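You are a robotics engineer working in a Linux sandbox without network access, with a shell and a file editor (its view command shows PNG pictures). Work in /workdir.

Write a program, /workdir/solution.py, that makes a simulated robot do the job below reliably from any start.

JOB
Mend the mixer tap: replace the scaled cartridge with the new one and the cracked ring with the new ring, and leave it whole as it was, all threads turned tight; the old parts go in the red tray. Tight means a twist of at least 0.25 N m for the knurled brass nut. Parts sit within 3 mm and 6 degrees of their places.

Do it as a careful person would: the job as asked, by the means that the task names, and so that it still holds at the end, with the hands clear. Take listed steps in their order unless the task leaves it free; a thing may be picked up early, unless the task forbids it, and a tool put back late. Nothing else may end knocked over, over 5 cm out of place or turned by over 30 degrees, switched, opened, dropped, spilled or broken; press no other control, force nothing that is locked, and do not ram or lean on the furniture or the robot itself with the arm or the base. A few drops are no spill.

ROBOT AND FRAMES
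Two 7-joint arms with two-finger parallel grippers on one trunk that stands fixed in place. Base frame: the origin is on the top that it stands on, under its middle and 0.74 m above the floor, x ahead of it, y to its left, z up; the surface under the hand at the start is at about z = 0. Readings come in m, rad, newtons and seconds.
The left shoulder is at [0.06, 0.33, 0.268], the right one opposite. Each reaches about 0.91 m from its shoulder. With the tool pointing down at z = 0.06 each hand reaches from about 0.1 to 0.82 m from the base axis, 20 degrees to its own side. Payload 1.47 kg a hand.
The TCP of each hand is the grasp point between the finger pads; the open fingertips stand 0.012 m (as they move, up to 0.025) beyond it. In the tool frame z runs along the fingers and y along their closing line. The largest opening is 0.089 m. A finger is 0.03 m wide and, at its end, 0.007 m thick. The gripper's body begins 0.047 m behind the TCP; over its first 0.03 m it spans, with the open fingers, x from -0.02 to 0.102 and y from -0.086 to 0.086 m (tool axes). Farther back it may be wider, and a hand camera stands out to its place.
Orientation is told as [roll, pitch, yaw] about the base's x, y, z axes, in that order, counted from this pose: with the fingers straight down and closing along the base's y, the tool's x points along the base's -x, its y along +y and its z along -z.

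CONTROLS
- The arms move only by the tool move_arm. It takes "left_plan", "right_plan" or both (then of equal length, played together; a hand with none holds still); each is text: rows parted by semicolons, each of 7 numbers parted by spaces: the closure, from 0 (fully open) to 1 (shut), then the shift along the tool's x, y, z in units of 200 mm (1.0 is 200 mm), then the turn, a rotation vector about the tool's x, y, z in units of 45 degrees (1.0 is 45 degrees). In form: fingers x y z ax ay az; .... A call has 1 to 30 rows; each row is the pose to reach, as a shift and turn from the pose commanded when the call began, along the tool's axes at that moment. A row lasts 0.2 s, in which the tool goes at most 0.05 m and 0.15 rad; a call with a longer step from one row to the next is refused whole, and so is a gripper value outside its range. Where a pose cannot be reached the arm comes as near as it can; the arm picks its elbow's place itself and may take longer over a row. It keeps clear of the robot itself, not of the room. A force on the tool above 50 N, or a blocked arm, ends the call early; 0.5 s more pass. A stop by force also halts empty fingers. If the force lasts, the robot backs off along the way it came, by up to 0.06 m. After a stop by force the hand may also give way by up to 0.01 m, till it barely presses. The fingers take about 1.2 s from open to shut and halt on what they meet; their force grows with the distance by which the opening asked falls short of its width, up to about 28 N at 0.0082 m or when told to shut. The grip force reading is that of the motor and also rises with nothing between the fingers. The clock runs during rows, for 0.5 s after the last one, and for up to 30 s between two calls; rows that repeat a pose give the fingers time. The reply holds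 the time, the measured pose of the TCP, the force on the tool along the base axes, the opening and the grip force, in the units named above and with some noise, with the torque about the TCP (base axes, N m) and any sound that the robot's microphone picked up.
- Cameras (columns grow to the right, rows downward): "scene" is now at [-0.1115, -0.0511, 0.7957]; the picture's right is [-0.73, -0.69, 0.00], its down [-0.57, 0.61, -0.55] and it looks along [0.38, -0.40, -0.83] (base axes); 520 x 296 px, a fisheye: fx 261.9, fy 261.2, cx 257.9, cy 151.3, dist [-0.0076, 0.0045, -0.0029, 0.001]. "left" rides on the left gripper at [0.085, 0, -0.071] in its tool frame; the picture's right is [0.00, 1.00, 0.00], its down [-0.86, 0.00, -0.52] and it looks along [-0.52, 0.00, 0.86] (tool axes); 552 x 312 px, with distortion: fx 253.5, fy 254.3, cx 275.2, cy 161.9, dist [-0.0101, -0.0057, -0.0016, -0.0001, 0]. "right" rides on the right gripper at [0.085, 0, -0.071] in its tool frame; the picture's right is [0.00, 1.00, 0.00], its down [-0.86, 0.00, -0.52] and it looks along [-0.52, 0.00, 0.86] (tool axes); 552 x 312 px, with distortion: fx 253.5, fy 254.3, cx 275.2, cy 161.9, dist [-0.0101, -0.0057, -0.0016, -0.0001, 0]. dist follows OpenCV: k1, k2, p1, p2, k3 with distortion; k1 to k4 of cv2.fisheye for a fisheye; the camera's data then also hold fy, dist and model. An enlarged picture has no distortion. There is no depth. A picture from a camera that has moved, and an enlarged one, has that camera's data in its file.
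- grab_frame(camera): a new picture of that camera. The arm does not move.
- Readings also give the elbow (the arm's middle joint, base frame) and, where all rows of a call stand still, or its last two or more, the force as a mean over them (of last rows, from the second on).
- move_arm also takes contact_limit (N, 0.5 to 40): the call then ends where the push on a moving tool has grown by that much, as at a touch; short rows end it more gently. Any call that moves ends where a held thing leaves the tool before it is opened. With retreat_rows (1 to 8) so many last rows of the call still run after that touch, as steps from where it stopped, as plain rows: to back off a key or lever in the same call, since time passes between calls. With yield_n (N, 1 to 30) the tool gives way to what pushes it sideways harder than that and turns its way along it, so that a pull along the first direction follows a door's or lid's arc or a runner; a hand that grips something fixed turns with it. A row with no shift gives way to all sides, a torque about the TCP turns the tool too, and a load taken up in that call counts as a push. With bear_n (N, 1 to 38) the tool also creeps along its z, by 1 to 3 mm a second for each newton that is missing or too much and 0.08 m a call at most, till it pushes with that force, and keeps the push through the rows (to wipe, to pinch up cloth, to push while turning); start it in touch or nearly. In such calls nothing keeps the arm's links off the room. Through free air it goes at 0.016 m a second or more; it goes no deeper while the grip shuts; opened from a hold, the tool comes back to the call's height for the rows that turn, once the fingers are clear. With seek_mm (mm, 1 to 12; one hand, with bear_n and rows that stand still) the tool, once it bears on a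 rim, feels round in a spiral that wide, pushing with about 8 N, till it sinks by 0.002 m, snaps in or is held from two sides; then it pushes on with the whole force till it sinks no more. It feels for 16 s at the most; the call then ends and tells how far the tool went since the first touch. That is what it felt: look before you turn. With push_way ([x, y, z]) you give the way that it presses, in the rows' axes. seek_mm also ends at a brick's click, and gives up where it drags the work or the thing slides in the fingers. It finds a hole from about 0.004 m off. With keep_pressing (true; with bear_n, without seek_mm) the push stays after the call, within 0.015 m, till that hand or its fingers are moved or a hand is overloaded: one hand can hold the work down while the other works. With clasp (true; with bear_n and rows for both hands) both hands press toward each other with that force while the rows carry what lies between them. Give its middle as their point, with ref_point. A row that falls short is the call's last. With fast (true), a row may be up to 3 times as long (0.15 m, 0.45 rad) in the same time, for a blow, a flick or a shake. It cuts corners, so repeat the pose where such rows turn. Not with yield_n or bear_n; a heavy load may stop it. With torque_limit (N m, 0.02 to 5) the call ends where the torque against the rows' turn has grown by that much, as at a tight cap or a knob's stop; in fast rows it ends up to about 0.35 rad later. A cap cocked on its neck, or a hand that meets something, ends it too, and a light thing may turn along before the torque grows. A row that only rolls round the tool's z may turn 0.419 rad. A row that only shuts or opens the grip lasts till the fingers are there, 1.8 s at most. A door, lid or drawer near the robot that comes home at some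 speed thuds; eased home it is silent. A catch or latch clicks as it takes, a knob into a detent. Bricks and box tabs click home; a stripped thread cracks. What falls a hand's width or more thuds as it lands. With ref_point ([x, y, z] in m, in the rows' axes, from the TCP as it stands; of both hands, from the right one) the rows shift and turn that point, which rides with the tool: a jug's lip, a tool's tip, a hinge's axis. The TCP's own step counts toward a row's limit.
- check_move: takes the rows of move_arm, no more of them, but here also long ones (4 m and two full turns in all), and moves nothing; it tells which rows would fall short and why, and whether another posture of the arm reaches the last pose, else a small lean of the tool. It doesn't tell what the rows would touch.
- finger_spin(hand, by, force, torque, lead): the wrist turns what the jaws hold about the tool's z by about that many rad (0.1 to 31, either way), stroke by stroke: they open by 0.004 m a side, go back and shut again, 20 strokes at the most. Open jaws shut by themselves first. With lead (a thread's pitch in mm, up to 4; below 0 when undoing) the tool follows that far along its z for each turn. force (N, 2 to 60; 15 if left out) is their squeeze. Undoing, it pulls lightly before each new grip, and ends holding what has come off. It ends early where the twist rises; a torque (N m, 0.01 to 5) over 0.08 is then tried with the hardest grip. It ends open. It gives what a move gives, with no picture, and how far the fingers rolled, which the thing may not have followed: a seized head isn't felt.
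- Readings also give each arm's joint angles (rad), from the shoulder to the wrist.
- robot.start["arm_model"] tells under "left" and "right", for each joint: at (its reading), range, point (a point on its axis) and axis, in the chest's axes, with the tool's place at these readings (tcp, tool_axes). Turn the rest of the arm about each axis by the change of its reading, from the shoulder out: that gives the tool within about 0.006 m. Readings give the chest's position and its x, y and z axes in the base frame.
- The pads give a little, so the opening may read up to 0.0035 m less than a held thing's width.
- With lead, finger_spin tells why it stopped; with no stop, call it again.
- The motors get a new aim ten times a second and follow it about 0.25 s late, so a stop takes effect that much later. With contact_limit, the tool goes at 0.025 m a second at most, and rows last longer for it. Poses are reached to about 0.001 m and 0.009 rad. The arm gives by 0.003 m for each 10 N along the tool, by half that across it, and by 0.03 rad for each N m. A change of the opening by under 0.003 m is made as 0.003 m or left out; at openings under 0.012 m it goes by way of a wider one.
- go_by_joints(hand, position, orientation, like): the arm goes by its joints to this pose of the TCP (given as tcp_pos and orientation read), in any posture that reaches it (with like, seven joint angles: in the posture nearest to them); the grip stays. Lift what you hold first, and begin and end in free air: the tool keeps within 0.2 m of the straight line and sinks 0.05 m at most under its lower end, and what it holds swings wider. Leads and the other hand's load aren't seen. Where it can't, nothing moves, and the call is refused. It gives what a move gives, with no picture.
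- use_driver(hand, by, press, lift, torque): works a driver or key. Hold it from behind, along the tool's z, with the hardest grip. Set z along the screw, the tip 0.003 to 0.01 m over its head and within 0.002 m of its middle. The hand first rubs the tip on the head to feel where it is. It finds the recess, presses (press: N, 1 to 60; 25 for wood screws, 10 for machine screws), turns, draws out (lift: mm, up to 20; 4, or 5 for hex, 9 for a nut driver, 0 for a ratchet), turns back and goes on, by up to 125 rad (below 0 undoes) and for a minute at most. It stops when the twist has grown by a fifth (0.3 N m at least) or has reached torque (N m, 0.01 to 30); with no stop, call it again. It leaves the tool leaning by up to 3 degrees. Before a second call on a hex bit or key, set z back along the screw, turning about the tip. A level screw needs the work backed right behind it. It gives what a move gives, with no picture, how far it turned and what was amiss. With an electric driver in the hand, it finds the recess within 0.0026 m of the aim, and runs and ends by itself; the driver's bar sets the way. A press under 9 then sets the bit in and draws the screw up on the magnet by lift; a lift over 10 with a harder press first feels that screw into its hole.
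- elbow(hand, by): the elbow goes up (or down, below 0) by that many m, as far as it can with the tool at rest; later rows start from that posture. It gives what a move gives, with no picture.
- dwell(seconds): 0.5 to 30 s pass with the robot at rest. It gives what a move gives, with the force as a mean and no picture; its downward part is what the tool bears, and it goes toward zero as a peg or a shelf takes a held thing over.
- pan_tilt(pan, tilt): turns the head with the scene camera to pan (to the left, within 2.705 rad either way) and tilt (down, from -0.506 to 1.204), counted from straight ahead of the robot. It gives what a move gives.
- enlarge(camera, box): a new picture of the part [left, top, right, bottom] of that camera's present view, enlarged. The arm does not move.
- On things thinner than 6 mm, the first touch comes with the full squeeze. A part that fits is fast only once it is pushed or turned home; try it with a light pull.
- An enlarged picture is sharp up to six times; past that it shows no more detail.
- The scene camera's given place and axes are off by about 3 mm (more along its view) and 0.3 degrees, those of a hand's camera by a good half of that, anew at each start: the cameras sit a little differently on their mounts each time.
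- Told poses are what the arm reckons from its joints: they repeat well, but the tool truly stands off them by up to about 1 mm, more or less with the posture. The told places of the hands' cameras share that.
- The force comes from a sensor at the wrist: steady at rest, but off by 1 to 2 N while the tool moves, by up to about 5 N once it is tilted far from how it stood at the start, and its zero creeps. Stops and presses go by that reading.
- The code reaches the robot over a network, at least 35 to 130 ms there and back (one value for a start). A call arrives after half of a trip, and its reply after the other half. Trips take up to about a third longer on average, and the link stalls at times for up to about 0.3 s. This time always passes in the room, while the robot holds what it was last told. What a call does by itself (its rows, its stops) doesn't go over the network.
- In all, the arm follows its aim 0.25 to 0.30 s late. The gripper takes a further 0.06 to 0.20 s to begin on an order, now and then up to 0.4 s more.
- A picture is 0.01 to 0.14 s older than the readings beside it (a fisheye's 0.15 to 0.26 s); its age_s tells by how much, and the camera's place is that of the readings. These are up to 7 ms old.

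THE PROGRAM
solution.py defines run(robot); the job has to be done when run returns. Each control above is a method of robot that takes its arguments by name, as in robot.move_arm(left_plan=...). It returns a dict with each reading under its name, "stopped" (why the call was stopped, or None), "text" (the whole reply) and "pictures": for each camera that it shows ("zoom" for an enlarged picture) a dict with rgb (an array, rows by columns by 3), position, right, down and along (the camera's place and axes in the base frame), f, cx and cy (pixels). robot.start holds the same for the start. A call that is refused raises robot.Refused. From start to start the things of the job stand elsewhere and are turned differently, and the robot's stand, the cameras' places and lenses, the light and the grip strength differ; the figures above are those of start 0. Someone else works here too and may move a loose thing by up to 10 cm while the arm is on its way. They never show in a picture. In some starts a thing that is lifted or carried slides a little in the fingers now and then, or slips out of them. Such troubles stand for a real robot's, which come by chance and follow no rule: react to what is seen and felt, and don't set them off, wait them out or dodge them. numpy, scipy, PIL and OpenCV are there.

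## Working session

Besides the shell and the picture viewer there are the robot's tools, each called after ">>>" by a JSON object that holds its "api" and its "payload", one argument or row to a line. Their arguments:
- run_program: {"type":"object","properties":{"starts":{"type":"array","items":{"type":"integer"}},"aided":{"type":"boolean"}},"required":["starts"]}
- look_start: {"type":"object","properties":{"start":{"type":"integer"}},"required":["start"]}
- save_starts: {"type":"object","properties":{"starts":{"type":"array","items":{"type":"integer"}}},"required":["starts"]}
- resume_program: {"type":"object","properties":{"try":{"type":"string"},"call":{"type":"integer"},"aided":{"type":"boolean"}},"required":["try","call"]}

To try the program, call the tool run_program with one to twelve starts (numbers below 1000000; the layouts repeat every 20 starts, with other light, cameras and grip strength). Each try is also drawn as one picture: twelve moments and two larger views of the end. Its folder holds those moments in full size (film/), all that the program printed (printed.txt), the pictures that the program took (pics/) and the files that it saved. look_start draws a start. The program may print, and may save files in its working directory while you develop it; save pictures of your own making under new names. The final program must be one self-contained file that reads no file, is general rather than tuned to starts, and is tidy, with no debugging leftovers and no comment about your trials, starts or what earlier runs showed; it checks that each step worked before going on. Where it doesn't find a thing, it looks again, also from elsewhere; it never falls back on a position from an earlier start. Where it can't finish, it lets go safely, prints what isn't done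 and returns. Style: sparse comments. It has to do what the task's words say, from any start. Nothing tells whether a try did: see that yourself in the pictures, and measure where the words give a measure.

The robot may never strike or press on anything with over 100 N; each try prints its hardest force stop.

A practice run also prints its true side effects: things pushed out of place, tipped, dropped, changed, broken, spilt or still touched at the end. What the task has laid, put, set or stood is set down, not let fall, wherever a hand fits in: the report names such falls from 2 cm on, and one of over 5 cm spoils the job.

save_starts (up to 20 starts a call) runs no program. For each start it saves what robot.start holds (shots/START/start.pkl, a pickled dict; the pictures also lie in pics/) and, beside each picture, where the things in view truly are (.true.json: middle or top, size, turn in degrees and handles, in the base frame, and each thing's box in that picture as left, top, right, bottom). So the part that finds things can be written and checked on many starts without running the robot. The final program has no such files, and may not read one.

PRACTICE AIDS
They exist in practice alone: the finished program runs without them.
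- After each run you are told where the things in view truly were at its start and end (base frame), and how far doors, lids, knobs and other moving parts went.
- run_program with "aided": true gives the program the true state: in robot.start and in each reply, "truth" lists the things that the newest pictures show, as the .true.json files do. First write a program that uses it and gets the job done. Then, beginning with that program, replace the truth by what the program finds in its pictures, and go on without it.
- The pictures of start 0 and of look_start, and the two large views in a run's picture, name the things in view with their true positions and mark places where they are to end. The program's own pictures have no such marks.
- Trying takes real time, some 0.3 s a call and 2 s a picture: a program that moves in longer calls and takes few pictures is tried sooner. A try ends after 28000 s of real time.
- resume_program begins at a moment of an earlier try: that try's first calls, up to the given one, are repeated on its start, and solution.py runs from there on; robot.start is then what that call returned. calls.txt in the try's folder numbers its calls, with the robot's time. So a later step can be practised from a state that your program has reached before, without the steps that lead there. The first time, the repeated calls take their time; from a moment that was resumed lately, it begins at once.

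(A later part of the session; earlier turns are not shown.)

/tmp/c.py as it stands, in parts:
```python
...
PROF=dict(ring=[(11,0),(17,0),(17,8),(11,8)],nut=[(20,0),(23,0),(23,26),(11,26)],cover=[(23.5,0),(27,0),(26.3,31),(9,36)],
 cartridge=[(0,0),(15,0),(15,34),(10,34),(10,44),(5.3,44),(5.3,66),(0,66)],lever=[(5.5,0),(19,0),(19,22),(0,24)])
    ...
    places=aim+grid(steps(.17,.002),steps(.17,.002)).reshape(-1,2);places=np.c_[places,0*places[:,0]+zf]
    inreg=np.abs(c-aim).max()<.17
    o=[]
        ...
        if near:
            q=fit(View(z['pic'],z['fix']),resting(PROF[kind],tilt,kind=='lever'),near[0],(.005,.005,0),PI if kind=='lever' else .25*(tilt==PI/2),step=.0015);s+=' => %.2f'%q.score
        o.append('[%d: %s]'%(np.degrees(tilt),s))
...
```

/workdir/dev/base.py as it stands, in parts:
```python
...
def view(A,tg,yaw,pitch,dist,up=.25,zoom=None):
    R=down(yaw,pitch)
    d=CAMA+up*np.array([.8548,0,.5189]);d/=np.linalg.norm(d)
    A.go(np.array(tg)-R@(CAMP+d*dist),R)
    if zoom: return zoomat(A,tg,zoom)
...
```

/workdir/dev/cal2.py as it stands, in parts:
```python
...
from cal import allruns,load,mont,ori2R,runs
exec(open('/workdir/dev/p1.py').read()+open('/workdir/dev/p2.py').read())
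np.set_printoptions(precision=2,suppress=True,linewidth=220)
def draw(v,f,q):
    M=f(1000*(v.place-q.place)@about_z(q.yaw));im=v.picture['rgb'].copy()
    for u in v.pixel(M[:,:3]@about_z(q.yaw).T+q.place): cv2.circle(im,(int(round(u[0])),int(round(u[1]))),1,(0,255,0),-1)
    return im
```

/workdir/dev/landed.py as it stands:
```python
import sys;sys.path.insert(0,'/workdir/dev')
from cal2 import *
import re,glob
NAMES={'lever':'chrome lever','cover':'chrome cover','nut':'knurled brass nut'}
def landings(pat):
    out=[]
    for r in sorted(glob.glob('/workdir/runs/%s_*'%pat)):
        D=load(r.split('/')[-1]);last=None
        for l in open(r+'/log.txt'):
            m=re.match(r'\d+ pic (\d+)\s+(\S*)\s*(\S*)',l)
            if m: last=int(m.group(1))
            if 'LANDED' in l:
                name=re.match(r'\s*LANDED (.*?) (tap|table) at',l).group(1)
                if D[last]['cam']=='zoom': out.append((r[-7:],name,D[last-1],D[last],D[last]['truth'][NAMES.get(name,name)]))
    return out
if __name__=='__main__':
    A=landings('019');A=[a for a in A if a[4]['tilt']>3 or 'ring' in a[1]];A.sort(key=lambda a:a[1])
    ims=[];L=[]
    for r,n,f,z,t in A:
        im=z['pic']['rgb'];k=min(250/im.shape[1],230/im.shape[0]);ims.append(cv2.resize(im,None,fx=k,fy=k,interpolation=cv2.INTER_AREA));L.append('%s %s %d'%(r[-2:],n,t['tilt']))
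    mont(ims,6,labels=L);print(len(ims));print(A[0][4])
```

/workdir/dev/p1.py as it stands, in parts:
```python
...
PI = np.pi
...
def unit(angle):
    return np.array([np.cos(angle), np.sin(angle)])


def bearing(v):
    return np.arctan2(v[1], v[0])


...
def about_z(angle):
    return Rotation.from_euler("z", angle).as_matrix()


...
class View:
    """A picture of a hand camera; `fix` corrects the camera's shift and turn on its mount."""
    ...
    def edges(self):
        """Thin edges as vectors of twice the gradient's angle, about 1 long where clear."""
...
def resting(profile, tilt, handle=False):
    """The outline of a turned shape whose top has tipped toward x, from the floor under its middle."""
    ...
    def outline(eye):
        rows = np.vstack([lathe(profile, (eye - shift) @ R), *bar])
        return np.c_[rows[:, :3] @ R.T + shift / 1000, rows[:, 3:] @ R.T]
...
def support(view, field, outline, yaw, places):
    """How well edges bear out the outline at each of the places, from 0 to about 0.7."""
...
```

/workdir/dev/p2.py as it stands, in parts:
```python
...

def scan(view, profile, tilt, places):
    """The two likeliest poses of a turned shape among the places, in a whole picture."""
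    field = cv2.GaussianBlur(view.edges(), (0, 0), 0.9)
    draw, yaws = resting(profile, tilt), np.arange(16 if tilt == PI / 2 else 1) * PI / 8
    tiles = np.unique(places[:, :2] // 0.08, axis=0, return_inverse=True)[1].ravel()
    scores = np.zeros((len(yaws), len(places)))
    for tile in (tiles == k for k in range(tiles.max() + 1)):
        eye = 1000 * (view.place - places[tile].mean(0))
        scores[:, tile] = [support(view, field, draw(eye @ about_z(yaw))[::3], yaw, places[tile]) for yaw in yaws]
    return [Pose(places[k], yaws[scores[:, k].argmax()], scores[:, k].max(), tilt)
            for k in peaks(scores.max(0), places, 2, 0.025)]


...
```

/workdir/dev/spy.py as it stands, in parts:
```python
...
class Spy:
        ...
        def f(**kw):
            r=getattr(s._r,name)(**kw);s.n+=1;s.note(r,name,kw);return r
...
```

```bash
cd /workdir && python3 - <<'E'
def sub(f,a,b,n=1):
    s=open(f).read();assert s.count(a)>=1,(f,a);open(f,'w').write(s.replace(a,b) if n==0 else s.replace(a,b,n))
sub('dev/p2.py','''def scan(view''','''def all_round(view, field, outline, yaw, places):
    """The support of the weaker two of an outline's four sides: a single straight edge gets none."""
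    points, way = outline[:, :3], outline[:, 3:]
    sight = (places.mean(0) - view.place) @ about_z(yaw)
    normal = np.cross(way, sight)
    normal *= np.sign((normal * (points - points.mean(0))).sum(1))[:, None]
    side = np.round(bearing(normal.T) / (PI / 2)) % 4
    scores = [support(view, field, outline[side == k], yaw, places) for k in np.unique(side)]
    return np.sort(scores, 0)[:2].mean(0)


def scan(view''')
sub('dev/p2.py','[support(view, field, draw(eye','[all_round(view, field, draw(eye')
sub('dev/p2.py','places, 2, 0.025)','places, 3, 0.025)')
s=open('/tmp/c.py').read()
s=s.replace("inreg=np","tb=f['truth']['mixer tap body'];ax=np.array(tb['centre'][:2])-.06*unit(np.radians(tb['yaw']));places=places[np.linalg.norm(places[:,:2]-ax,axis=1)>.035];c=c-(0.0355*unit(np.radians(t['yaw'])) if kind=='lever' else 0)\n    inreg=np")
s=s.replace("    o=[]\n","    o=[]\n    if not inreg: continue\n").replace("s+=' => %.2f'%q.score","vz=View(z['pic'],z['fix']);s+=' => %.2f/%.2f'%(q.score,all_round(vz,cv2.GaussianBlur(vz.edges(),(0,0),1.2)*1.5,resting(PROF[kind],tilt)(1000*(vz.place-q.place)@about_z(q.yaw)),q.yaw,q.place[None])[0])")
open('/tmp/c.py','w').write(s)
E
(python3 /tmp/c.py 0 > /tmp/c0 &  python3 /tmp/c.py 1 > /tmp/c1; wait); cat /tmp/c0 /tmp/c1 | sort -k2,3 -s | sed 's/0\././g'
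```

```text
32 cover 0  [0: .32@1 .09@218 .08@208 => .40/.54] [90: .15@7 .13@193 .11@143 => .20/.12] [180: .19@2 .14@244 .09@218 => .24/.34] 8s
39 cover 180  [0: .20@1 .20@148 .14@25 => .25/.32] [90: .16@141 .13@288 .13@6 => .15/.07] [180: .24@0 .17@137 .10@27 => .29/.37] 9s
32 cover 28  [0: .21@162 .14@143 .12@125] [90: .20@153 .12@139 .12@179] [180: .20@162 .18@141 .11@122] 8s
38 cover 41  [0: .15@210 .09@63 .07@236] [90: .20@211 .15@232 .10@42 => .09/.04] [180: .12@204 .10@67 .08@154] 9s
37 cracked ring 180  [0: .33@159 .29@0 .19@109 => .43/.59] 0s
39 cracked ring 0  [0: .31@140 .26@0 .21@124 => .41/.54] 0s
35 cracked ring 180  [0: .37@1 .11@34 .08@176 => .44/.61] 0s
39 cracked ring 0  [0: .35@190 .21@74 .18@98] 0s
32 lever 0  [0: .18@73 .12@68 .12@104] [180: .20@73 .11@103 .11@68] 1s
33 lever 0  [0: .28@4 .28@83 .12@151 => .31/.18] [180: .27@85 .22@4 .12@149 => .31/.07] 2s
37 lever 0  [0: .28@3 .25@124 .16@227 => .33/.44] [180: .24@3 .17@127 .15@225 => .29/.29] 3s
39 lever 0  [0: .17@258 .12@6 .11@147 => .27/.22] [180: .14@257 .11@2 .11@278 => .26/.20] 3s
32 lever 0  [0: .15@187 .14@2 .12@91 => .28/.28] [180: .13@197 .13@194 .12@1 => .30/.12] 2s
33 lever 0  [0: .24@70 .21@3 .20@155 => .29/.25] [180: .24@70 .19@153 .19@2 => .27/.07] 2s
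33 lever 0  [0: .20@37 .20@74 .17@141 => .17/.19] [180: .20@72 .19@38 .15@141 => .15/.21] 2s
36 lever 177  [0: .24@1 .17@115 .08@97 => .27/.47] [180: .26@0 .12@107 .07@109 => .28/.44] 3s
38 lever 177  [0: .19@3 .12@118 .12@82 => .27/.35] [180: .23@1 .11@118 .10@80 => .31/.36] 2s
39 lever 177  [0: .23@2 .16@246 .15@160 => .31/.39] [180: .24@0 .15@245 .12@158 => .33/.35] 2s
35 lever 4  [0: .17@2 .16@242 .09@45 => .35/.37] [180: .17@249 .15@1 .07@45 => .27/.15] 2s
32 new cartridge 90  [0: .16@72 .12@16 .09@90 => .11/.08] [90: .10@86 .10@100 .09@62] 8s
34 new cartridge 0  [0: .22@0 .22@58 .08@31 => .29/.32] [90: .11@75 .11@48 .10@28 => .13/.12] 8s
35 new cartridge 0  [0: .22@64 .20@1 .07@26 => .31/.32] [90: .12@56 .12@7 .12@83 => .10/.13] 8s
36 new cartridge 0  [0: .07@34 .04@336 .04@306 => .09/.01] [90: .09@333 .09@292 .06@256] 8s
37 new cartridge 90  [0: .13@150 .11@109 .09@137] [90: .19@3 .13@31 .09@169 => .30/.33] 8s
39 new cartridge 90  [0: .19@85 .05@115 .04@23 => .08/-.03] [90: .15@0 .13@76 .13@105 => .39/.51] 8s
33 new cartridge 90  [0: .12@162 .12@19 .07@50 => .13/.17] [90: .16@1 .14@83 .13@32 => .30/.39] 8s
34 new cartridge 90  [0: .12@77 .11@149 .10@115] [90: .13@28 .08@31 .08@65 => .14/.12] 8s
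35 new cartridge 90  [0: .13@96 .09@139 .09@109] [90: .10@112 .10@5 .09@107 => .26/.26] 8s
37 new cartridge 0  [0: .24@40 .19@1 .06@231 => .20/.28] [90: .11@6 .09@233 .09@43 => .10/.07] 8s
38 new cartridge 90  [0: .15@198 .08@202 .06@42 => .05/.02] [90: .15@4 .12@34 .09@38 => .35/.43] 8s
33 new ring 0  [0: .39@1 .11@93 .11@177 => .40/.51] 0s
38 new ring 0  [0: .41@1 .05@40 .04@44 => .47/.64] 0s
39 new ring 180  [0: .43@2 .14@252 .14@203 => .44/.60] 0s
32 new ring 0  [0: .41@0 .19@103 .18@153 => .49/.67] 0s
37 new ring 0  [0: .17@74 .13@175 .12@50] 0s
38 new ring 0  [0: .40@0 .25@215 .23@165 => .48/.66] 0s
35 nut 0  [0: .46@0 .18@212 .13@174 => .49/.69] [90: .16@221 .15@195 .15@9 => .14/.19] [180: .35@1 .17@211 .14@73 => .32/.45] 8s
37 nut 0  [0: .15@37 .13@144 .12@41 => .13/.17] [90: .22@48 .15@119 .11@47 => .18/.13] [180: .19@129 .13@49 .10@43 => .11/.09] 8s
35 nut 180  [0: .22@5 .11@109 .07@51 => .26/.15] [90: .13@6 .10@100 .09@215 => .14/.10] [180: .22@8 .10@107 .07@227 => .14/.09] 8s
39 nut 180  [0: .34@4 .13@176 .08@119 => .46/.59] [90: .21@17 .19@171 .12@194 => .16/.12] [180: .40@1 .14@182 .07@116 => .48/.68] 8s
37 nut 22  [0: .21@6 .18@70 .17@168 => .19/.12] [90: .19@67 .18@3 .18@144 => .11/.07] [180: .25@4 .21@70 .17@225 => .14/.17] 8s
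37 scaled cartridge 90  [0: .12@140 .12@10 .08@166 => .10/.10] [90: .18@32 .17@1 .17@177 => .24/.28] 8s
39 scaled cartridge 90  [0: .13@176 .12@53 .10@272] [90: .12@35 .12@7 .11@265 => .09/.06] 8s
```

```bash
cd /workdir && grep -n "TESTDROP nut" -A200 runs/019_start32/log.txt | grep "finger_spin\|TRUTH knurled\|TRUTH mixer\|RAISE\|feel_for.*contact_limit\|pull_off" | cut -d- -f2- | sed 's/[a-z_]*\/pick//; s/F \[.*\] g/g/' | cut -c1-230 | head -30; echo; grep -h "unscrew.*finger_spin" runs/017_start2[0-3]/log.txt | sed 's/F \[.*\] g/g/' | cut -c1-250
```

```text
96 203.1 put_aside/pick:nut/unscrew r finger_spin {'by': -30, 'lead': -2, 'force': 25} [0.2411, -0.3098, 0.1313] [-0.007, 0.021, 0.625] g 0.068 0 fingers rolled: -17.104 strokes: 6
97 221.6 put_aside/pick:nut/unscrew r finger_spin {'by': -30, 'lead': -2, 'force': 25} [0.2419, -0.3096, 0.1369] [0.0, 0.026, 0.805] g 0.0456 27 fingers rolled: -3.316 strokes: 2 stopped: it has come off its thread and is still held
126 226.1 put_aside/pick:nut/unscrew l finger_spin {'by': -30, 'lead': -2, 'force': 25} [0.2003, 0.1184, 0.1311] [0.0, -0.007, -1.564] g 0.068 0 fingers rolled: -14.661 strokes: 6
127 259.3 put_aside/pick:nut/unscrew l finger_spin {'by': -30, 'lead': -2, 'force': 25} [0.1998, 0.1178, 0.1369] [0.003, -0.005, -1.566] g 0.0459 27 fingers rolled: -6.283 strokes: 3 stopped: it has come off its thread and is still held
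95 187.2 put_aside/pick:nut/unscrew l finger_spin {'by': -30, 'lead': -2, 'force': 25} [0.4393, 0.1172, 0.1307] [-0.005, -0.005, -1.138] g 0.0681 0 fingers rolled: -14.312 strokes: 6
96 235.0 put_aside/pick:nut/unscrew l finger_spin {'by': -30, 'lead': -2, 'force': 25} [0.4386, 0.1176, 0.1379] [0.003, -0.012, -0.965] g 0.0455 27 fingers rolled: -9.599 strokes: 4 stopped: it has come off its thread and is still held
96 194.7 put_aside/pick:nut/unscrew r finger_spin {'by': -30, 'lead': -2, 'force': 25} [0.2787, -0.2101, 0.1306] [-0.011, -0.002, 1.051] g 0.068 0 fingers rolled: -15.184 strokes: 6
97 252.9 put_aside/pick:nut/unscrew r finger_spin {'by': -30, 'lead': -2, 'force': 25} [0.2781, -0.2098, 0.1385] [-0.011, -0.002, 1.047] g 0.0461 28 fingers rolled: -10.472 strokes: 6 stopped: it has come off its thread and is still held
```

```bash
cd /workdir && ls dev runs && wc -l dev/p*.py dev/spy.py && cat dev/mk && cat dev/p1.py
```

```text
dev:
base.py
bias.py
cal.py
cal2.py
dat.py
drift.py
dropper.py
e1.py
e2.py
e3.py
e4.py
e5.py
e6.py
e7.py
landed.py
lat.py
lg
mk
mont.py
p1.py
p2.py
p3.py
p4.py
p4_v1.py
p4_v2.py
plan.py
shw.py
slides.py
spy.py
t1.py
t2.py
t3.py
t4.py
vis.py

runs:
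002_start1
003_start1
004_start1
005_start1
006_start1
007_start1
008_start1
009_start1
010_start1
011_start0
011_start2
011_start3
011_start5
012_start10
012_start11
012_start12
012_start13
012_start14
012_start15
012_start16
012_start4
012_start6
012_start7
012_start8
012_start9
013_start1
013_start4
013_start8
014_start1
014_start10
014_start13
014_start17
014_start4
014_start8
015_start1
015_start13
015_start4
015_start8
016_start1
016_start10
016_start13
016_start17
016_start4
017_start20
017_start21
017_start22
017_start23
017_start24
017_start25
017_start26
017_start27
017_start28
017_start29
017_start30
017_start31
018_start24
019_start32
019_start33
019_start34
019_start35
019_start36
019_start37
019_start38
019_start39
020_start20
   299 dev/p1.py
   248 dev/p2.py
   156 dev/p3.py
   552 dev/p4.py
   463 dev/p4_v1.py
   530 dev/p4_v2.py
    65 dev/plan.py
    60 dev/spy.py
  2373 total
#!/bin/bash
cd /workdir; cat dev/p1.py dev/p2.py dev/p3.py dev/p4.py "$@" dev/spy.py > solution.py; python3 -c "import ast;ast.parse(open('/workdir/solution.py').read())"
"""Mends the mixer tap: strips it, swaps the cartridge and the ring, and builds it up again."""
from dataclasses import dataclass
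from typing import Callable

import cv2
import numpy as np
from scipy import ndimage as ndi
from scipy.optimize import least_squares
from scipy.spatial.transform import Rotation

PI = np.pi
DOWN = np.diag([-1.0, 1.0, -1.0])
FULL_GAP = 0.0889
DOTS = 0.024


class Trouble(Exception):
    """The job cannot go on."""


class Miss(Trouble):
    """A step did not work, and may be tried again."""


class Slipped(Miss):
    """The held part has left the fingers."""


# ---------------------------------------------------------------- geometry

def unit(angle):
    return np.array([np.cos(angle), np.sin(angle)])


def bearing(v):
    return np.arctan2(v[1], v[0])


def wrap(angle):
    return (angle + PI) % (2 * PI) - PI


def about_z(angle):
    return Rotation.from_euler("z", angle).as_matrix()


def turned(xy, angle):
    return about_z(angle)[:2, :2] @ xy


def whole(angle, sides):
    """The angle rounded to whole steps of a shape with so many sides."""
    return round(angle * sides / (2 * PI)) * 2 * PI / sides


def pointing_down(yaw, pitch=0.0):
    return Rotation.from_euler("yz", [pitch, yaw]).as_matrix() @ DOWN


def yaw_of(R):
    return np.arctan2(-R[0, 1], R[1, 1])


def grid(*axes):
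    return np.stack(np.meshgrid(*axes, indexing="ij"), -1)


def steps(half, step):
    n = np.ceil(half / step - 1e-9)
    return np.arange(-n, n + 1) * step


# ---------------------------------------------------------------- pictures

class View:
    """A picture of a hand camera; `fix` corrects the camera's shift and turn on its mount."""

    def __init__(self, picture, fix=np.zeros(6)):
        self.picture = picture
        axes = np.array([picture["right"], picture["down"], picture["along"]], float).T
        self.place = np.array(picture["position"], float) + axes @ fix[:3]
        self.axes = axes @ Rotation.from_rotvec(fix[3:]).as_matrix()
        self.f = np.array([picture["f"], picture.get("fy", picture["f"])])
        self.middle = np.array([picture["cx"], picture["cy"]])
        self.dist = np.array(picture.get("dist", np.zeros(5)), float)
        self._edges = None

    def distort(self, q):
        k1, k2, p1, p2, k3 = self.dist
        if not self.dist.any():
            return q
        x, y = q[..., 0], q[..., 1]
        r = np.minimum(x * x + y * y, 2.5)
        gain = 1 + r * (k1 + r * (k2 + r * k3))
        return np.stack([x * gain + 2 * p1 * x * y + p2 * (r + 2 * x * x),
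                         y * gain + 2 * p2 * x * y + p1 * (r + 2 * y * y)], -1)

    def pixel(self, points):
        q = (np.asarray(points) - self.place) @ self.axes
        return self.distort(q[..., :2] / np.maximum(q[..., 2:], 1e-3)) * self.f + self.middle

    def point(self, pixel, z):
        """Where the pixel's ray meets the level z."""
        seen = (np.asarray(pixel, float) - self.middle) / self.f
        q = seen.copy()
        for _ in range(4):
            q += seen - self.distort(q)
        ray = self.axes @ [*q, 1]
        return (self.place + ray * (z - self.place[2]) / ray[2])[:2]

    def sample(self, image, points):
        uv = self.pixel(points).astype(np.float32)
        inside = ((uv > 0) & (uv < np.array(image.shape[1::-1]) - 1)).all(-1)
        return cv2.remap(image, uv[..., 0], uv[..., 1], cv2.INTER_LINEAR), inside

    def level(self, image, xy, z):
        return self.sample(image, np.dstack([xy, np.full(xy.shape[:2], z)]))

    def log_rgb(self, blur):
        return cv2.GaussianBlur(np.log(self.picture["rgb"].astype(np.float32) + 20), (0, 0), blur)

    def fingers(self):
        """The pixels that the open fingers may cover."""
        rows, columns = self.picture["rgb"].shape[:2]
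        q = (grid(np.arange(rows), np.arange(columns))[..., ::-1] - self.middle) / self.f
        x, y = np.abs(q[..., 0]), q[..., 1]
        return (y > 0.14) & (x > 0.33) & (x < 0.42 + y)

    def edges(self):
        """Thin edges as vectors of twice the gradient's angle, about 1 long where clear."""
        if self._edges is None:
            image = self.log_rgb(1.1)
            gx, gy = cv2.Sobel(image, -1, 1, 0), cv2.Sobel(image, -1, 0, 1)
            xx, yy, xy = (gx * gx).sum(2), (gy * gy).sum(2), (gx * gy).sum(2)
            power = xx + yy
            ridge = (power / (cv2.dilate(power, np.ones((3, 3))) + 1e-9)) ** 1.5
            weight = ridge / (power + 6 * np.median(power) + 1e-4)
            self._edges = np.dstack([xx - yy, 2 * xy]) * weight[..., None]
        return self._edges


# Outlines are rows of a point (m) and a tangent, drawn in mm from the middle of a part's foot
# for a camera at `eye` in the part's frame.

def arc(r, z, middle=0.0, half=180, centre=(0, 0), squash=1.0):
    t = middle + np.radians(np.linspace(-half, half, max(5, int(half * r / 25))))
    points = np.c_[centre[0] + r * np.cos(t), centre[1] + squash * r * np.sin(t), 0 * t + z]
    return np.c_[points / 1000, -np.sin(t), squash * np.cos(t), 0 * t]


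def line(a, b):
    way = np.subtract(b, a)
    points = np.linspace(a, b, max(4, int(np.linalg.norm(way) / 0.8)))
    return np.c_[points / 1000, np.tile(way / np.linalg.norm(way), (len(points), 1))]


def flanks(r, z0, z1, eye):
    spread = np.arccos(min(1.0, r / np.hypot(*eye[:2])))
    feet = [r * unit(bearing(eye) + side * spread) for side in (-1, 1)]
    return np.vstack([line([*foot, z0], [*foot, z1]) for foot in feet])


def block(x0, x1, y0, y1, z0, z1, eye):
    corners = np.array([[x0, y0], [x1, y0], [x1, y1], [x0, y1]])
    lines = []
    for a, b in zip(corners, np.roll(corners, -1, 0)):
        lines.append(line([*a, z1], [*b, z1]))
        outward = unit(bearing(b - a) - PI / 2)
        if outward @ unit(bearing(eye[:2] - a)) > 0.25:
            lines += [line([*a, z0], [*b, z0]), line([*a, z0], [*a, z1]), line([*b, z0], [*b, z1])]
    return np.vstack(lines)


def lever_outline(eye):
    dots = [arc(5.65, 24, centre=(0, y), squash=0.485) for y in (-3.25, 3.25)]
    return np.vstack(2 * dots + [arc(19, 0, bearing(eye), 60), flanks(19, 2, 18, eye)])


def cover_outline(eye):
    return np.vstack([arc(9, 36), arc(9, 36), arc(27, 0, bearing(eye), 55), flanks(27, 2, 22, eye)])


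def nut_outline(eye):
    near = bearing(eye)
    return np.vstack([arc(11, 26), arc(11, 26), arc(22.75, 25.6, near + PI, 110),
                      arc(23, 0.5, near, 55)])


def ring_outline(eye):
    near = bearing(eye)
    return np.vstack([arc(17, 8), arc(11.45, 8), arc(10.5, 7.05), arc(17, 0, near, 55)])


def neck_outline(eye):
    near = bearing(eye)
    return np.vstack([arc(9, 44, near, 70), arc(10, 43, near, 130), arc(10, 34, near, 80),
                      arc(14.4, 34, near, 130)])


def barrel_outline(eye):
    return np.vstack([neck_outline(eye), flanks(15, 3, 32, eye), arc(15, 1.5, bearing(eye), 60)])


def shoulder_outline(eye):
    return np.vstack([arc(15, 33), arc(10, 43)])


def keys_outline(eye):
    lug = block(-3, 3, -18.3, -15, 23, 28.7, eye)
    return np.vstack([block(-4.5, 4.5, -4.5, 4.5, 44, 65.8, eye), lug, lug])


def stem_outline(eye):
    return np.vstack([neck_outline(eye), keys_outline(eye)])


def cartridge_outline(eye):
    return np.vstack([barrel_outline(eye), keys_outline(eye)])


def collar_outline(eye):
    near = bearing(eye)
    cheeks = [line([x, -14.9, 0], [x, -18.4, 0]) for x in (-4.1, 4.1)]
    return np.vstack(3 * cheeks + [arc(16.65, 0, PI / 2, 165), arc(18, 0, PI / 2, 165)])


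def plate_outline(eye):
    return block(-45, 125, -60, 60, 0, 16, eye)


def lathe(profile, eye):
    """Edges and flanks of a turned shape, given as (r, z) from its foot round to its top."""
    (r, z), (dr, dz) = profile[:-1].T, np.diff(profile, axis=0).T
    seen = np.arccos(np.clip((r * dz + dr * (eye[2] - z)) / (dz * np.hypot(*eye[:2]) + 1e-9), -1, 1))
    halves = np.degrees(np.maximum(np.r_[0, seen], np.r_[seen, PI]))
    rows = [arc(*corner, bearing(eye), half) for corner, half in zip(profile, halves) if corner[0] and half]
    for a, b, half in zip(profile, profile[1:], seen):
        ways = [unit(bearing(eye) + side * half) for side in (-1, 1) if 0 < half < PI]
        rows += [line([*a[0] * way, a[1]], [*b[0] * way, b[1]]) for way in ways]
    return np.vstack(rows)


def resting(profile, tilt, handle=False):
    """The outline of a turned shape whose top has tipped toward x, from the floor under its middle."""
    profile, R = np.array(profile, float), Rotation.from_euler("y", tilt).as_matrix()
    r, half = profile.max(0) * [1, 0.5]
    shift = [0, 0, r * abs(np.sin(tilt)) + half * abs(np.cos(tilt))] - half * R[:, 2]
    corners = np.array([[18, -8, 24], [89, -8, 28], [89, 8, 28], [18, 8, 24]]) - [0, 0, 6 * tilt / PI]
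    bar = [line(a, b) for a, b in zip(corners, corners[1:]) if handle]

    def outline(eye):
        rows = np.vstack([lathe(profile, (eye - shift) @ R), *bar])
        return np.c_[rows[:, :3] @ R.T + shift / 1000, rows[:, 3:] @ R.T]
    return outline


def support(view, field, outline, yaw, places):
    """How well edges bear out the outline at each of the places, from 0 to about 0.7."""
    R = about_z(yaw)
    points, middle = outline[:, :3] @ R.T, places.mean(0)
    way = view.pixel(points + middle + 1e-4 * outline[:, 3:] @ R.T) - view.pixel(points + middle)
    along = unit(2 * bearing(way.T)).T
    scores = []
    for some in np.array_split(places, 1 + len(places) // 2000):
        found, inside = view.sample(field, some[:, None] + points)
        scores.append(-((found * along).sum(-1) * inside).mean(1))
    return np.concatenate(scores)


@dataclass
class Pose:
    place: np.ndarray
    yaw: float = 0.0
    score: float = 0.0
    tilt: float = 0.0

    @property
    def xy(self):
        return self.place[:2]


def fit(view, draw, guess, span, turn=0.0, step=0.0006):
    """The best pose of an outline within `span` and `turn` of the guess, coarse to fine."""
    place, yaw, span = np.array(guess.place, float), guess.yaw, np.array(span, float)
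    pixels = view.f[0] / np.linalg.norm(place - view.place)
    lever = max(0.012, 0.6 * np.abs(draw(1000 * (view.place - place))[:, :2]).max())
    while True:
        blur = max(0.7, 0.5 * step * pixels)
        field = cv2.GaussianBlur(view.edges(), (0, 0), blur) * (1.25 * blur)
        places = place + grid(*[steps(half, step) for half in span]).reshape(-1, 3)
        yaws, every = yaw + steps(turn, step / lever), max(1, int(step / 0.0008))
        scores = np.array([support(view, field, draw(1000 * (view.place - place) @ about_z(y))[::every], y, places)
                           for y in yaws])
        i, j = np.unravel_index(scores.argmax(), scores.shape)
        place, yaw = places[j], yaws[i]
        if step < 1e-4:
            return Pose(place, yaw, scores[i, j], guess.tilt)
        span, turn = np.minimum(span, 2.2 * step), min(turn, 1.5 * step / lever)
        step /= 2.6
```

```bash
cd /workdir && cat dev/p2.py && cat dev/p3.py
```

```text
def peaks(scores, places, count, apart):
    """The numbers of the best places that lie at least `apart` from each other."""
    scores, places, found = scores.ravel().copy(), places.reshape(scores.size, -1), []
    for _ in range(count):
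        k = scores.argmax()
        found.append(k)
        scores[np.linalg.norm(places - places[k], axis=1) < apart] = -np.inf
    return found


def all_round(view, field, outline, yaw, places):
    """The support of the weaker two of an outline's four sides: a single straight edge gets none."""
    points, way = outline[:, :3], outline[:, 3:]
    sight = (places.mean(0) - view.place) @ about_z(yaw)
    normal = np.cross(way, sight)
    normal *= np.sign((normal * (points - points.mean(0))).sum(1))[:, None]
    side = np.round(bearing(normal.T) / (PI / 2)) % 4
    scores = [support(view, field, outline[side == k], yaw, places) for k in np.unique(side)]
    return np.sort(scores, 0)[:2].mean(0)


def scan(view, profile, tilt, places):
    """The two likeliest poses of a turned shape among the places, in a whole picture."""
    field = cv2.GaussianBlur(view.edges(), (0, 0), 0.9)
    draw, yaws = resting(profile, tilt), np.arange(16 if tilt == PI / 2 else 1) * PI / 8
    tiles = np.unique(places[:, :2] // 0.08, axis=0, return_inverse=True)[1].ravel()
    scores = np.zeros((len(yaws), len(places)))
    for tile in (tiles == k for k in range(tiles.max() + 1)):
        eye = 1000 * (view.place - places[tile].mean(0))
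        scores[:, tile] = [all_round(view, field, draw(eye @ about_z(yaw))[::3], yaw, places[tile]) for yaw in yaws]
    return [Pose(places[k], yaws[scores[:, k].argmax()], scores[:, k].max(), tilt)
            for k in peaks(scores.max(0), places, 3, 0.025)]


def tints(view, blur):
    """Log colour of a whole picture with the table's cast taken out."""
    image = view.log_rgb(blur)
    image -= image.mean(2, keepdims=True)
    return image - np.median(image[:len(image) * 6 // 10].reshape(-1, 3), 0)


def dot_hints(view, z, count):
    """Places at the level z where a red spot lies beside a blue one."""
    r, g, b = np.moveaxis(tints(view, 0.7), 2, 0)
    red, blue = [c - ndi.median_filter(c, 15)
                 for c in (r - (g + b) / 2, b - (r + g) / 2)]
    near = np.ones((7, 7), np.uint8)
    score = cv2.GaussianBlur(np.minimum(cv2.dilate(red, near), cv2.dilate(blue, near)), (0, 0), 1.5)
    pixels = grid(*map(np.arange, score.shape))[..., ::-1].reshape(-1, 2)
    return [view.point(pixels[k], z) for k in peaks(score, pixels, count, 15) if score.flat[k] > 0.1]


def find_dots(view, guess, reach):
    """The lever's pose from the red and the blue dot on its top, or None."""
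    cell, z = 0.0002, guess.place[2] + DOTS
    xy = guess.xy + grid(steps(reach, cell), steps(reach, cell))
    image, inside = view.level(view.picture["rgb"].astype(np.float32), xy, z)
    if inside.mean() < 0.1:
        return None
    image = cv2.GaussianBlur(image, (0, 0), 1)
    image /= np.median(image[inside] / (image[inside].mean(1, keepdims=True) + 1), 0) + 1e-3
    r, g, b = np.moveaxis(image, 2, 0)
    spots = []
    for strength in (r - np.maximum(g, b), b - np.maximum(r, g)):
        strength = strength * inside
        nearby = ndi.maximum_filter(ndi.uniform_filter(strength, 11), 31)
        labels, count = ndi.label(ndi.binary_fill_holes(strength > np.maximum(0.45 * nearby, 12)))
        areas = np.bincount(labels.ravel()) * cell ** 2
        spots.append([xy[labels == k] for k in range(1, count + 1) if 32e-6 < areas[k] < 62e-6])
    for red in spots[0]:
        for blue in spots[1]:
            across = red.mean(0) - blue.mean(0)
            spread, axes = np.linalg.eigh(np.cov(red.T) + np.cov(blue.T))
            along = axes[:, 1] @ unit(bearing(across) - PI / 2)
            if 0.0054 < np.linalg.norm(across) < 0.0076 and abs(along) > 0.97 and spread[1] > 2.5 * spread[0]:
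                middle = (red.mean(0) + blue.mean(0)) / 2
                return Pose(np.r_[middle, guess.place[2]], bearing(axes[:, 1] * along), 1.0)
    return None


def lug_yaw(view, foot):
    """The new cartridge's yaw from the blue that stands out beyond its barrel, or None."""
    yaws = np.radians(np.arange(0, 360, 2))
    ways, eye = unit(yaws - PI / 2).T, view.place - foot
    shares = (eye[2] - np.linspace(0, 0.034, 9)) / (eye[2] - 0.027)
    rays = eye[:2] + np.multiply.outer(shares, 0.0173 * ways - eye[:2])
    beyond = np.linalg.norm(rays, axis=-1).min(0) > 0.016
    image = view.log_rgb(1.5)
    blue = view.level(image[..., 2] - image[..., 0], foot[:2] + 0.0173 * ways[None], foot[2] + 0.027)[0][0]
    lug = beyond & (blue > np.median(blue[beyond]) + 0.25)
    middle = unit(yaws[lug]).sum(1)
    return bearing(middle) if 6 <= lug.sum() <= 20 and np.linalg.norm(middle) > 0.9 * lug.sum() else None


# ---------------------------------------------------------------- the table

CELL = 0.004
CELLS = grid(np.arange(-0.1, 0.72, CELL), np.arange(-0.96, 0.72, CELL))
TRAY = np.array([0.08, 0.06])
TRAY_FLOOR = 0.004
PLATE = 0.016


def local(pose, xy):
    return (xy - pose.xy) @ about_z(pose.yaw)[:2, :2]


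def outside(pose, xy, half, shift=(0, 0)):
    """How far points lie outside a rectangle that rides on the pose; below 0 within it."""
    return (np.abs(local(pose, xy) - shift) - half).max(-1)


def from_above(views, feature, z):
    """Each cell's least value among the views that show it; NaN where none does."""
    least = np.full(CELLS.shape[:2], np.nan, np.float32)
    for view in views:
        image = feature(view).astype(np.float32)
        fingers = ndi.binary_dilation(view.fingers(), iterations=6)
        image[fingers] = np.nan
        values, inside = view.level(image, CELLS, z)
        least = np.fmin(least, np.where(inside, values, np.nan))
    return least


def redness(view):
    r, g, b = np.moveaxis(tints(view, 1), 2, 0)
    return np.clip((r - np.maximum(g, b) - 0.15) / 0.2, 0, 1)


def warmth(view):
    r, g, b = np.moveaxis(tints(view, 1.5), 2, 0)
    return np.clip(((r + g) / 2 - b) / 0.1, -0.6, 1.3) * (np.abs(r - g) < 0.15)


def busyness(view):
    image = view.log_rgb(1)
    slope = np.sqrt((cv2.Sobel(image, -1, 1, 0) ** 2 + cv2.Sobel(image, -1, 0, 1) ** 2).mean(2)) / 8
    sharp = (slope > max(0.022, 3.5 * np.median(slope))).astype(np.uint8)
    return cv2.morphologyEx(sharp, cv2.MORPH_CLOSE, cv2.getStructuringElement(cv2.MORPH_ELLIPSE, (13, 13)))


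def best_contrast(values, inner, outer, yaws, allowed=True):
    """The pose at which the seen values under `inner` exceed those under `outer` the most."""
    seen = np.isfinite(values).astype(np.float32)
    values = np.nan_to_num(values)
    offsets = grid(steps(0.25, CELL), steps(0.25, CELL))
    best = Pose(np.zeros(3), 0.0, -np.inf)
    for yaw in yaws:
        means, enough = [], allowed
        for region in (inner, outer):
            kernel = region(local(Pose(np.zeros(3), yaw), offsets)).astype(np.float32)
            kernel /= kernel.sum()
            total, share = [cv2.filter2D(a, -1, kernel, borderType=cv2.BORDER_CONSTANT)
                            for a in (values, seen)]
            means.append(total / (0.9 * share + 0.1))
            enough = enough & (share > 0.45)
        scores = np.where(enough, means[0] - means[1], -np.inf)
        k = np.unravel_index(scores.argmax(), scores.shape)
        if scores[k] > best.score:
            best = Pose(np.r_[CELLS[k], 0], yaw, scores[k])
    return best


def find_tray(values, least):
    def band(a, b):
        return lambda q: np.abs((np.abs(q) - TRAY).max(-1) - (a + b) / 2) < (b - a) / 2
    tray = best_contrast(values, band(-0.022, 0), band(0, 0.016), np.radians(np.arange(0, 180, 4)))
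    return tray if tray.score > least else None


def find_leaflet(values):
    """The middle of the leaflet's front edge, with yaw pointing to its back."""
    def strip(a, b):
        return lambda q: (q[..., 0] > a) & (q[..., 0] < b) & (np.abs(q[..., 1]) < 0.21)

    def around(q):
        beside = (np.abs(q[..., 0] - 0.01) < 0.03) & (np.abs(np.abs(q[..., 1]) - 0.235) < 0.025)
        return strip(-0.025, 0)(q) | beside

    edge = best_contrast(values, strip(0, 0.08), around, np.radians(np.arange(-30, 31, 2)),
                         CELLS[..., 0] < 0.64)
    return edge if edge.score > 0.6 else None


class Table:
    """What stands on the table, as far as the hand has to keep clear of it."""

    def __init__(self, views, tap):
        self.tap = tap
        red, warm = from_above(views, redness, 0.02), from_above(views, warmth, 0.006)
        busy = from_above(views, busyness, 0)
        self.red_tray, self.parts_tray = find_tray(red, 0.6), find_tray(warm, 0.35)
        self.taken = np.isnan(busy) | (busy > 0.5)
        printed = np.where(ndi.binary_dilation(red > 0.3, iterations=5), 0 * busy, warm + busy)
        if self.parts_tray:
            printed[outside(self.parts_tray, CELLS, TRAY) < 0.01] = 0
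        self.leaflet = find_leaflet(printed)

    def floor(self, xy):
        level = PLATE * (outside(self.tap, xy, (0.085, 0.06), (0.04, 0)) < 0)
        for tray in filter(None, (self.red_tray, self.parts_tray)):
            level = np.maximum(level, TRAY_FLOOR * (outside(tray, xy, TRAY) < 0))
        return level

    def heights(self, parts, column):
        height = self.floor(CELLS)

        def raise_to(cells, z):
            np.maximum(height, np.where(cells, z, 0), out=height)

        for post, r in (((0.06, 0.33), 0.08), ((0.06, -0.33), 0.08), ((-0.05, 0), 0.1)):
            raise_to(np.linalg.norm(CELLS - post, axis=-1) < r, 0.5)
        for tray, rim in ((self.red_tray, 0.025), (self.parts_tray, 0.011)):
            if tray:
                raise_to(np.abs(outside(tray, CELLS, TRAY) + 0.002) < 0.005, rim)
        if self.leaflet:
            behind = local(self.leaflet, CELLS)[..., 0]
            raise_to(outside(self.leaflet, CELLS, (0.11, 0.23), (0.1, 0)) < 0,
                     np.minimum(0.27, 0.02 + 2 * behind))
        raise_to(outside(self.tap, CELLS, (0.09, 0.014), (0.085, 0)) < 0, 0.085)
        raise_to(np.linalg.norm(CELLS - self.tap.xy, axis=-1) < 0.029, column)
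        for part in parts:
            for a, r in part.footprint:
                middle = part.pose.xy + a * unit(part.pose.yaw)
                raise_to(np.linalg.norm(CELLS - middle, axis=-1) < r, part.pose.place[2] + part.height)
        return height


def hand_discs(z, gap):
    """The hand from above as discs: ahead, to the left, radius, and how low they reach."""
    tips = [(a, side * (gap / 2 + 0.005), 0.007, z - 0.022) for a in (-0.01, 0, 0.01) for side in (-1, 1)]
    fingers = [(0, side * (gap / 2 + 0.014), 0.018, z) for side in (-1, 1)]
    knuckles = [(0, side * 0.05, 0.04, z + 0.03) for side in (-1, 1)]
    return tips + fingers + knuckles + [(-0.07, 0, 0.04, z + 0.04), (0, 0, 0.075, z + 0.1)]


def room(height, discs, xy, yaws):
    """The least distance between the discs and anything as high as they, by yaw and place."""
    least = np.full((len(yaws), len(xy)), 0.06)
    for z in {disc[3] for disc in discs}:
        free = ndi.distance_transform_edt(height < max(z - 0.002, 0.006)) * CELL
        for ahead, left, r, _ in (disc for disc in discs if disc[3] == z):
            for k, yaw in enumerate(yaws):
                cell = (xy + ahead * unit(yaw) + left * unit(yaw + PI / 2) - CELLS[0, 0]) / CELL
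                least[k] = np.minimum(least[k], ndi.map_coordinates(free, cell.T, order=1, mode="nearest") - r)
    return least


# ---------------------------------------------------------------- the arms

CRUISE = 0.2


class Arm:
    def __init__(self, robot, hand):
        self.robot, self.hand = robot, hand
        self.side = 1 if hand == "left" else -1
        self.shoulder = np.array([0.06, 0.33 * self.side])
        self.closure = self.load = 0.0
        self.fix, self.calibrated = np.zeros(6), False
        self.take_over(robot.start)
        self.lens = robot.start["pictures"][hand]
        camera = View(self.lens)
        self.mount = self.R.T @ (camera.place - self.place), self.R.T @ camera.axes

    def take_over(self, reply):
        self.reply = reply
        self.place, self.R = self.tcp, self.axes

    def reading(self, name):
        return np.array(self.reply[f"{self.hand}_{name}"], float)

    @property
    def tcp(self):
        return self.reading("tcp_pos")

    @property
    def axes(self):
        return Rotation.from_euler("xyz", self.reading("orientation")).as_matrix() @ DOWN

    @property
    def yaw(self):
        return yaw_of(self.R)

    @property
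    def gap(self):
        return float(self.reading("finger_gap"))

    @property
    def push(self):
        return self.reading("contact_force")[2]

    @property
    def twist(self):
        return self.reading("moment")[2]

    def distance(self, xy):
        return np.linalg.norm(xy - self.shoulder, axis=-1)

    def azimuth(self, place):
        return bearing((np.asarray(place)[..., :2] - self.shoulder).T)

    def ease(self, xy, yaw):
        """How far the wrist stays from its end stop, where the camera faces the shoulder."""
        return np.abs(wrap(yaw - self.azimuth(xy)))

    def winding(self, place, yaw):
        """How far the wrist has to turn for the pose, without passing its end stop."""
        wound = PI + self.side * self.reading("joint angles")[6]
        wound += wrap(self.yaw - self.azimuth(self.place) - wound)
        return (yaw - self.azimuth(place)) % (2 * PI) - wound

    def go(self, *places, yaw=None, pitch=0.0, gap=None, step=0.045, rest=1, **options):
        """Moves in straight lines through the places; returns whether the move was stopped."""
        corners = np.array([self.place, *places], float)
        marks = np.cumsum(np.r_[0, np.linalg.norm(np.diff(corners, axis=0), axis=1) + 1e-6])
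        share = np.linspace(0, 1, 300)
        path = np.array([np.interp(share * marks[-1], marks, axis) for axis in corners.T]).T
        turn, lean = 0 * share, np.zeros(3)
        if yaw is not None:
            turn = share * self.winding(path[-1], yaw) + np.unwrap(self.azimuth(path)) - self.azimuth(path[0])
            rest_of_turn = self.R.T @ about_z(-turn[-1]) @ pointing_down(yaw, pitch)
            lean = Rotation.from_matrix(rest_of_turn).as_rotvec()
        if gap is not None:
            self.closure = float(np.clip(1 - gap / FULL_GAP, 0, 1))
        angle = np.abs(np.diff(turn)) + np.linalg.norm(lean) * share[1]
        rows = np.cumsum(np.r_[0, np.maximum(marks[-1] * share[1] / step, angle / 0.135) + 1e-9])
        ends = np.r_[np.linspace(0, rows[-1], int(np.ceil(rows[-1])) + 1)[1:], np.full(rest, rows[-1])]
        poses = [(np.array([np.interp(end, rows, axis) for axis in path.T]),
                  about_z(np.interp(end, rows, turn)) @ self.R
                  @ Rotation.from_rotvec(np.interp(end, rows, share) * lean).as_matrix()) for end in ends]
        size = 30 if np.abs(turn).max() < 2.4 else 20
        return any(self.play(poses[k:k + size], options) for k in range(0, len(poses), size))

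    def play(self, poses, options):
        rows = [[self.closure, *(self.R.T @ (place - self.place) / 0.2),
                 *(Rotation.from_matrix(self.R.T @ R).as_rotvec() / (PI / 4))] for place, R in poses]
        plan = ";".join(" ".join(f"{value:.5f}" for value in row) for row in rows)
        self.reply = self.robot.move_arm(**{self.hand + "_plan": plan}, **options)
        self.place, self.R = poses[-1]
        short = "out of reach" in self.reply["text"]
        if short or self.reply["stopped"] or "bear_n" in options or "yield_n" in options:
            self.take_over(self.reply)
        elif np.linalg.norm(self.reading("contact_force")) < 2:
            slack = Rotation.from_matrix(self.R.T @ self.axes).as_rotvec()
            self.place = self.place + 0.4 * (self.tcp - self.place)
            self.R = self.R @ Rotation.from_rotvec(0.4 * slack).as_matrix()
        stopped = self.reply["stopped"] or ""
        parted = "left the tool" in stopped
        if self.load and (parted or self.gap < self.load - 0.005):
            raise Slipped("it slipped out of the fingers")
        if short:
            raise Miss(f"the {self.hand} hand cannot reach {np.round(poses[-1][0], 2)}")
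        if stopped and not options and not parted:
            raise Miss(f"the {self.hand} hand was stopped on its way")
        return bool(stopped)

    def go_to_height(self, z, **options):
        return self.go([*self.place[:2], z], **options)

    def rise(self, by):
        z = self.tcp[2] + by
        if self.go_to_height(z, rest=0):
            self.go_to_height(z, rest=0)

    def aim(self, place, yaw):
        """Goes to the pose and takes out what the arm falls short of it."""
        self.go(place, yaw=yaw)
        if np.linalg.norm((self.tcp - place)[:2]) > 0.0006:
            self.go(place, yaw=yaw)

    def touch_down(self, z, force=4):
        return self.go_to_height(z, step=0.004, contact_limit=force)

    def set_gap(self, gap):
        self.load = 0.0
        self.go(gap=gap, rest=0)

    def spin(self, **options):
        self.load = 0.0
        self.take_over(self.robot.finger_spin(hand=self.hand, **options))
        self.closure = 1 - self.gap / FULL_GAP
        return self.reply["stopped"] or ""

    def frame(self):
        return View(self.robot.grab_frame(camera=self.hand)["pictures"][self.hand], self.fix)

    def close_up(self, foot, radius, height):
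        """An enlarged picture of an upright cylinder of space, or None if that is out of view."""
        right, down, along = (self.axes @ self.mount[1]).T
        whole = View(dict(self.lens, position=self.tcp + self.axes @ self.mount[0],
                          right=right, down=down, along=along), self.fix)
        rim = radius * unit(np.arange(12) * PI / 6).T
        pixels = whole.pixel([foot + [*xy, z] for xy in rim for z in (0, height)])
        size = self.lens["rgb"].shape[1::-1]
        low, high = np.clip(pixels.min(0), 0, size), np.clip(pixels.max(0), 0, size)
        if (high - low).min() < 8:
            return None
        half = np.maximum((high - low) / 2, 46)
        middle = np.clip((low + high) / 2, half, size - half)
        box = [int(v) for v in (*(middle - half), *(middle + half))]
        return View(self.robot.enlarge(camera=self.hand, box=box)["pictures"]["zoom"], self.fix)
```

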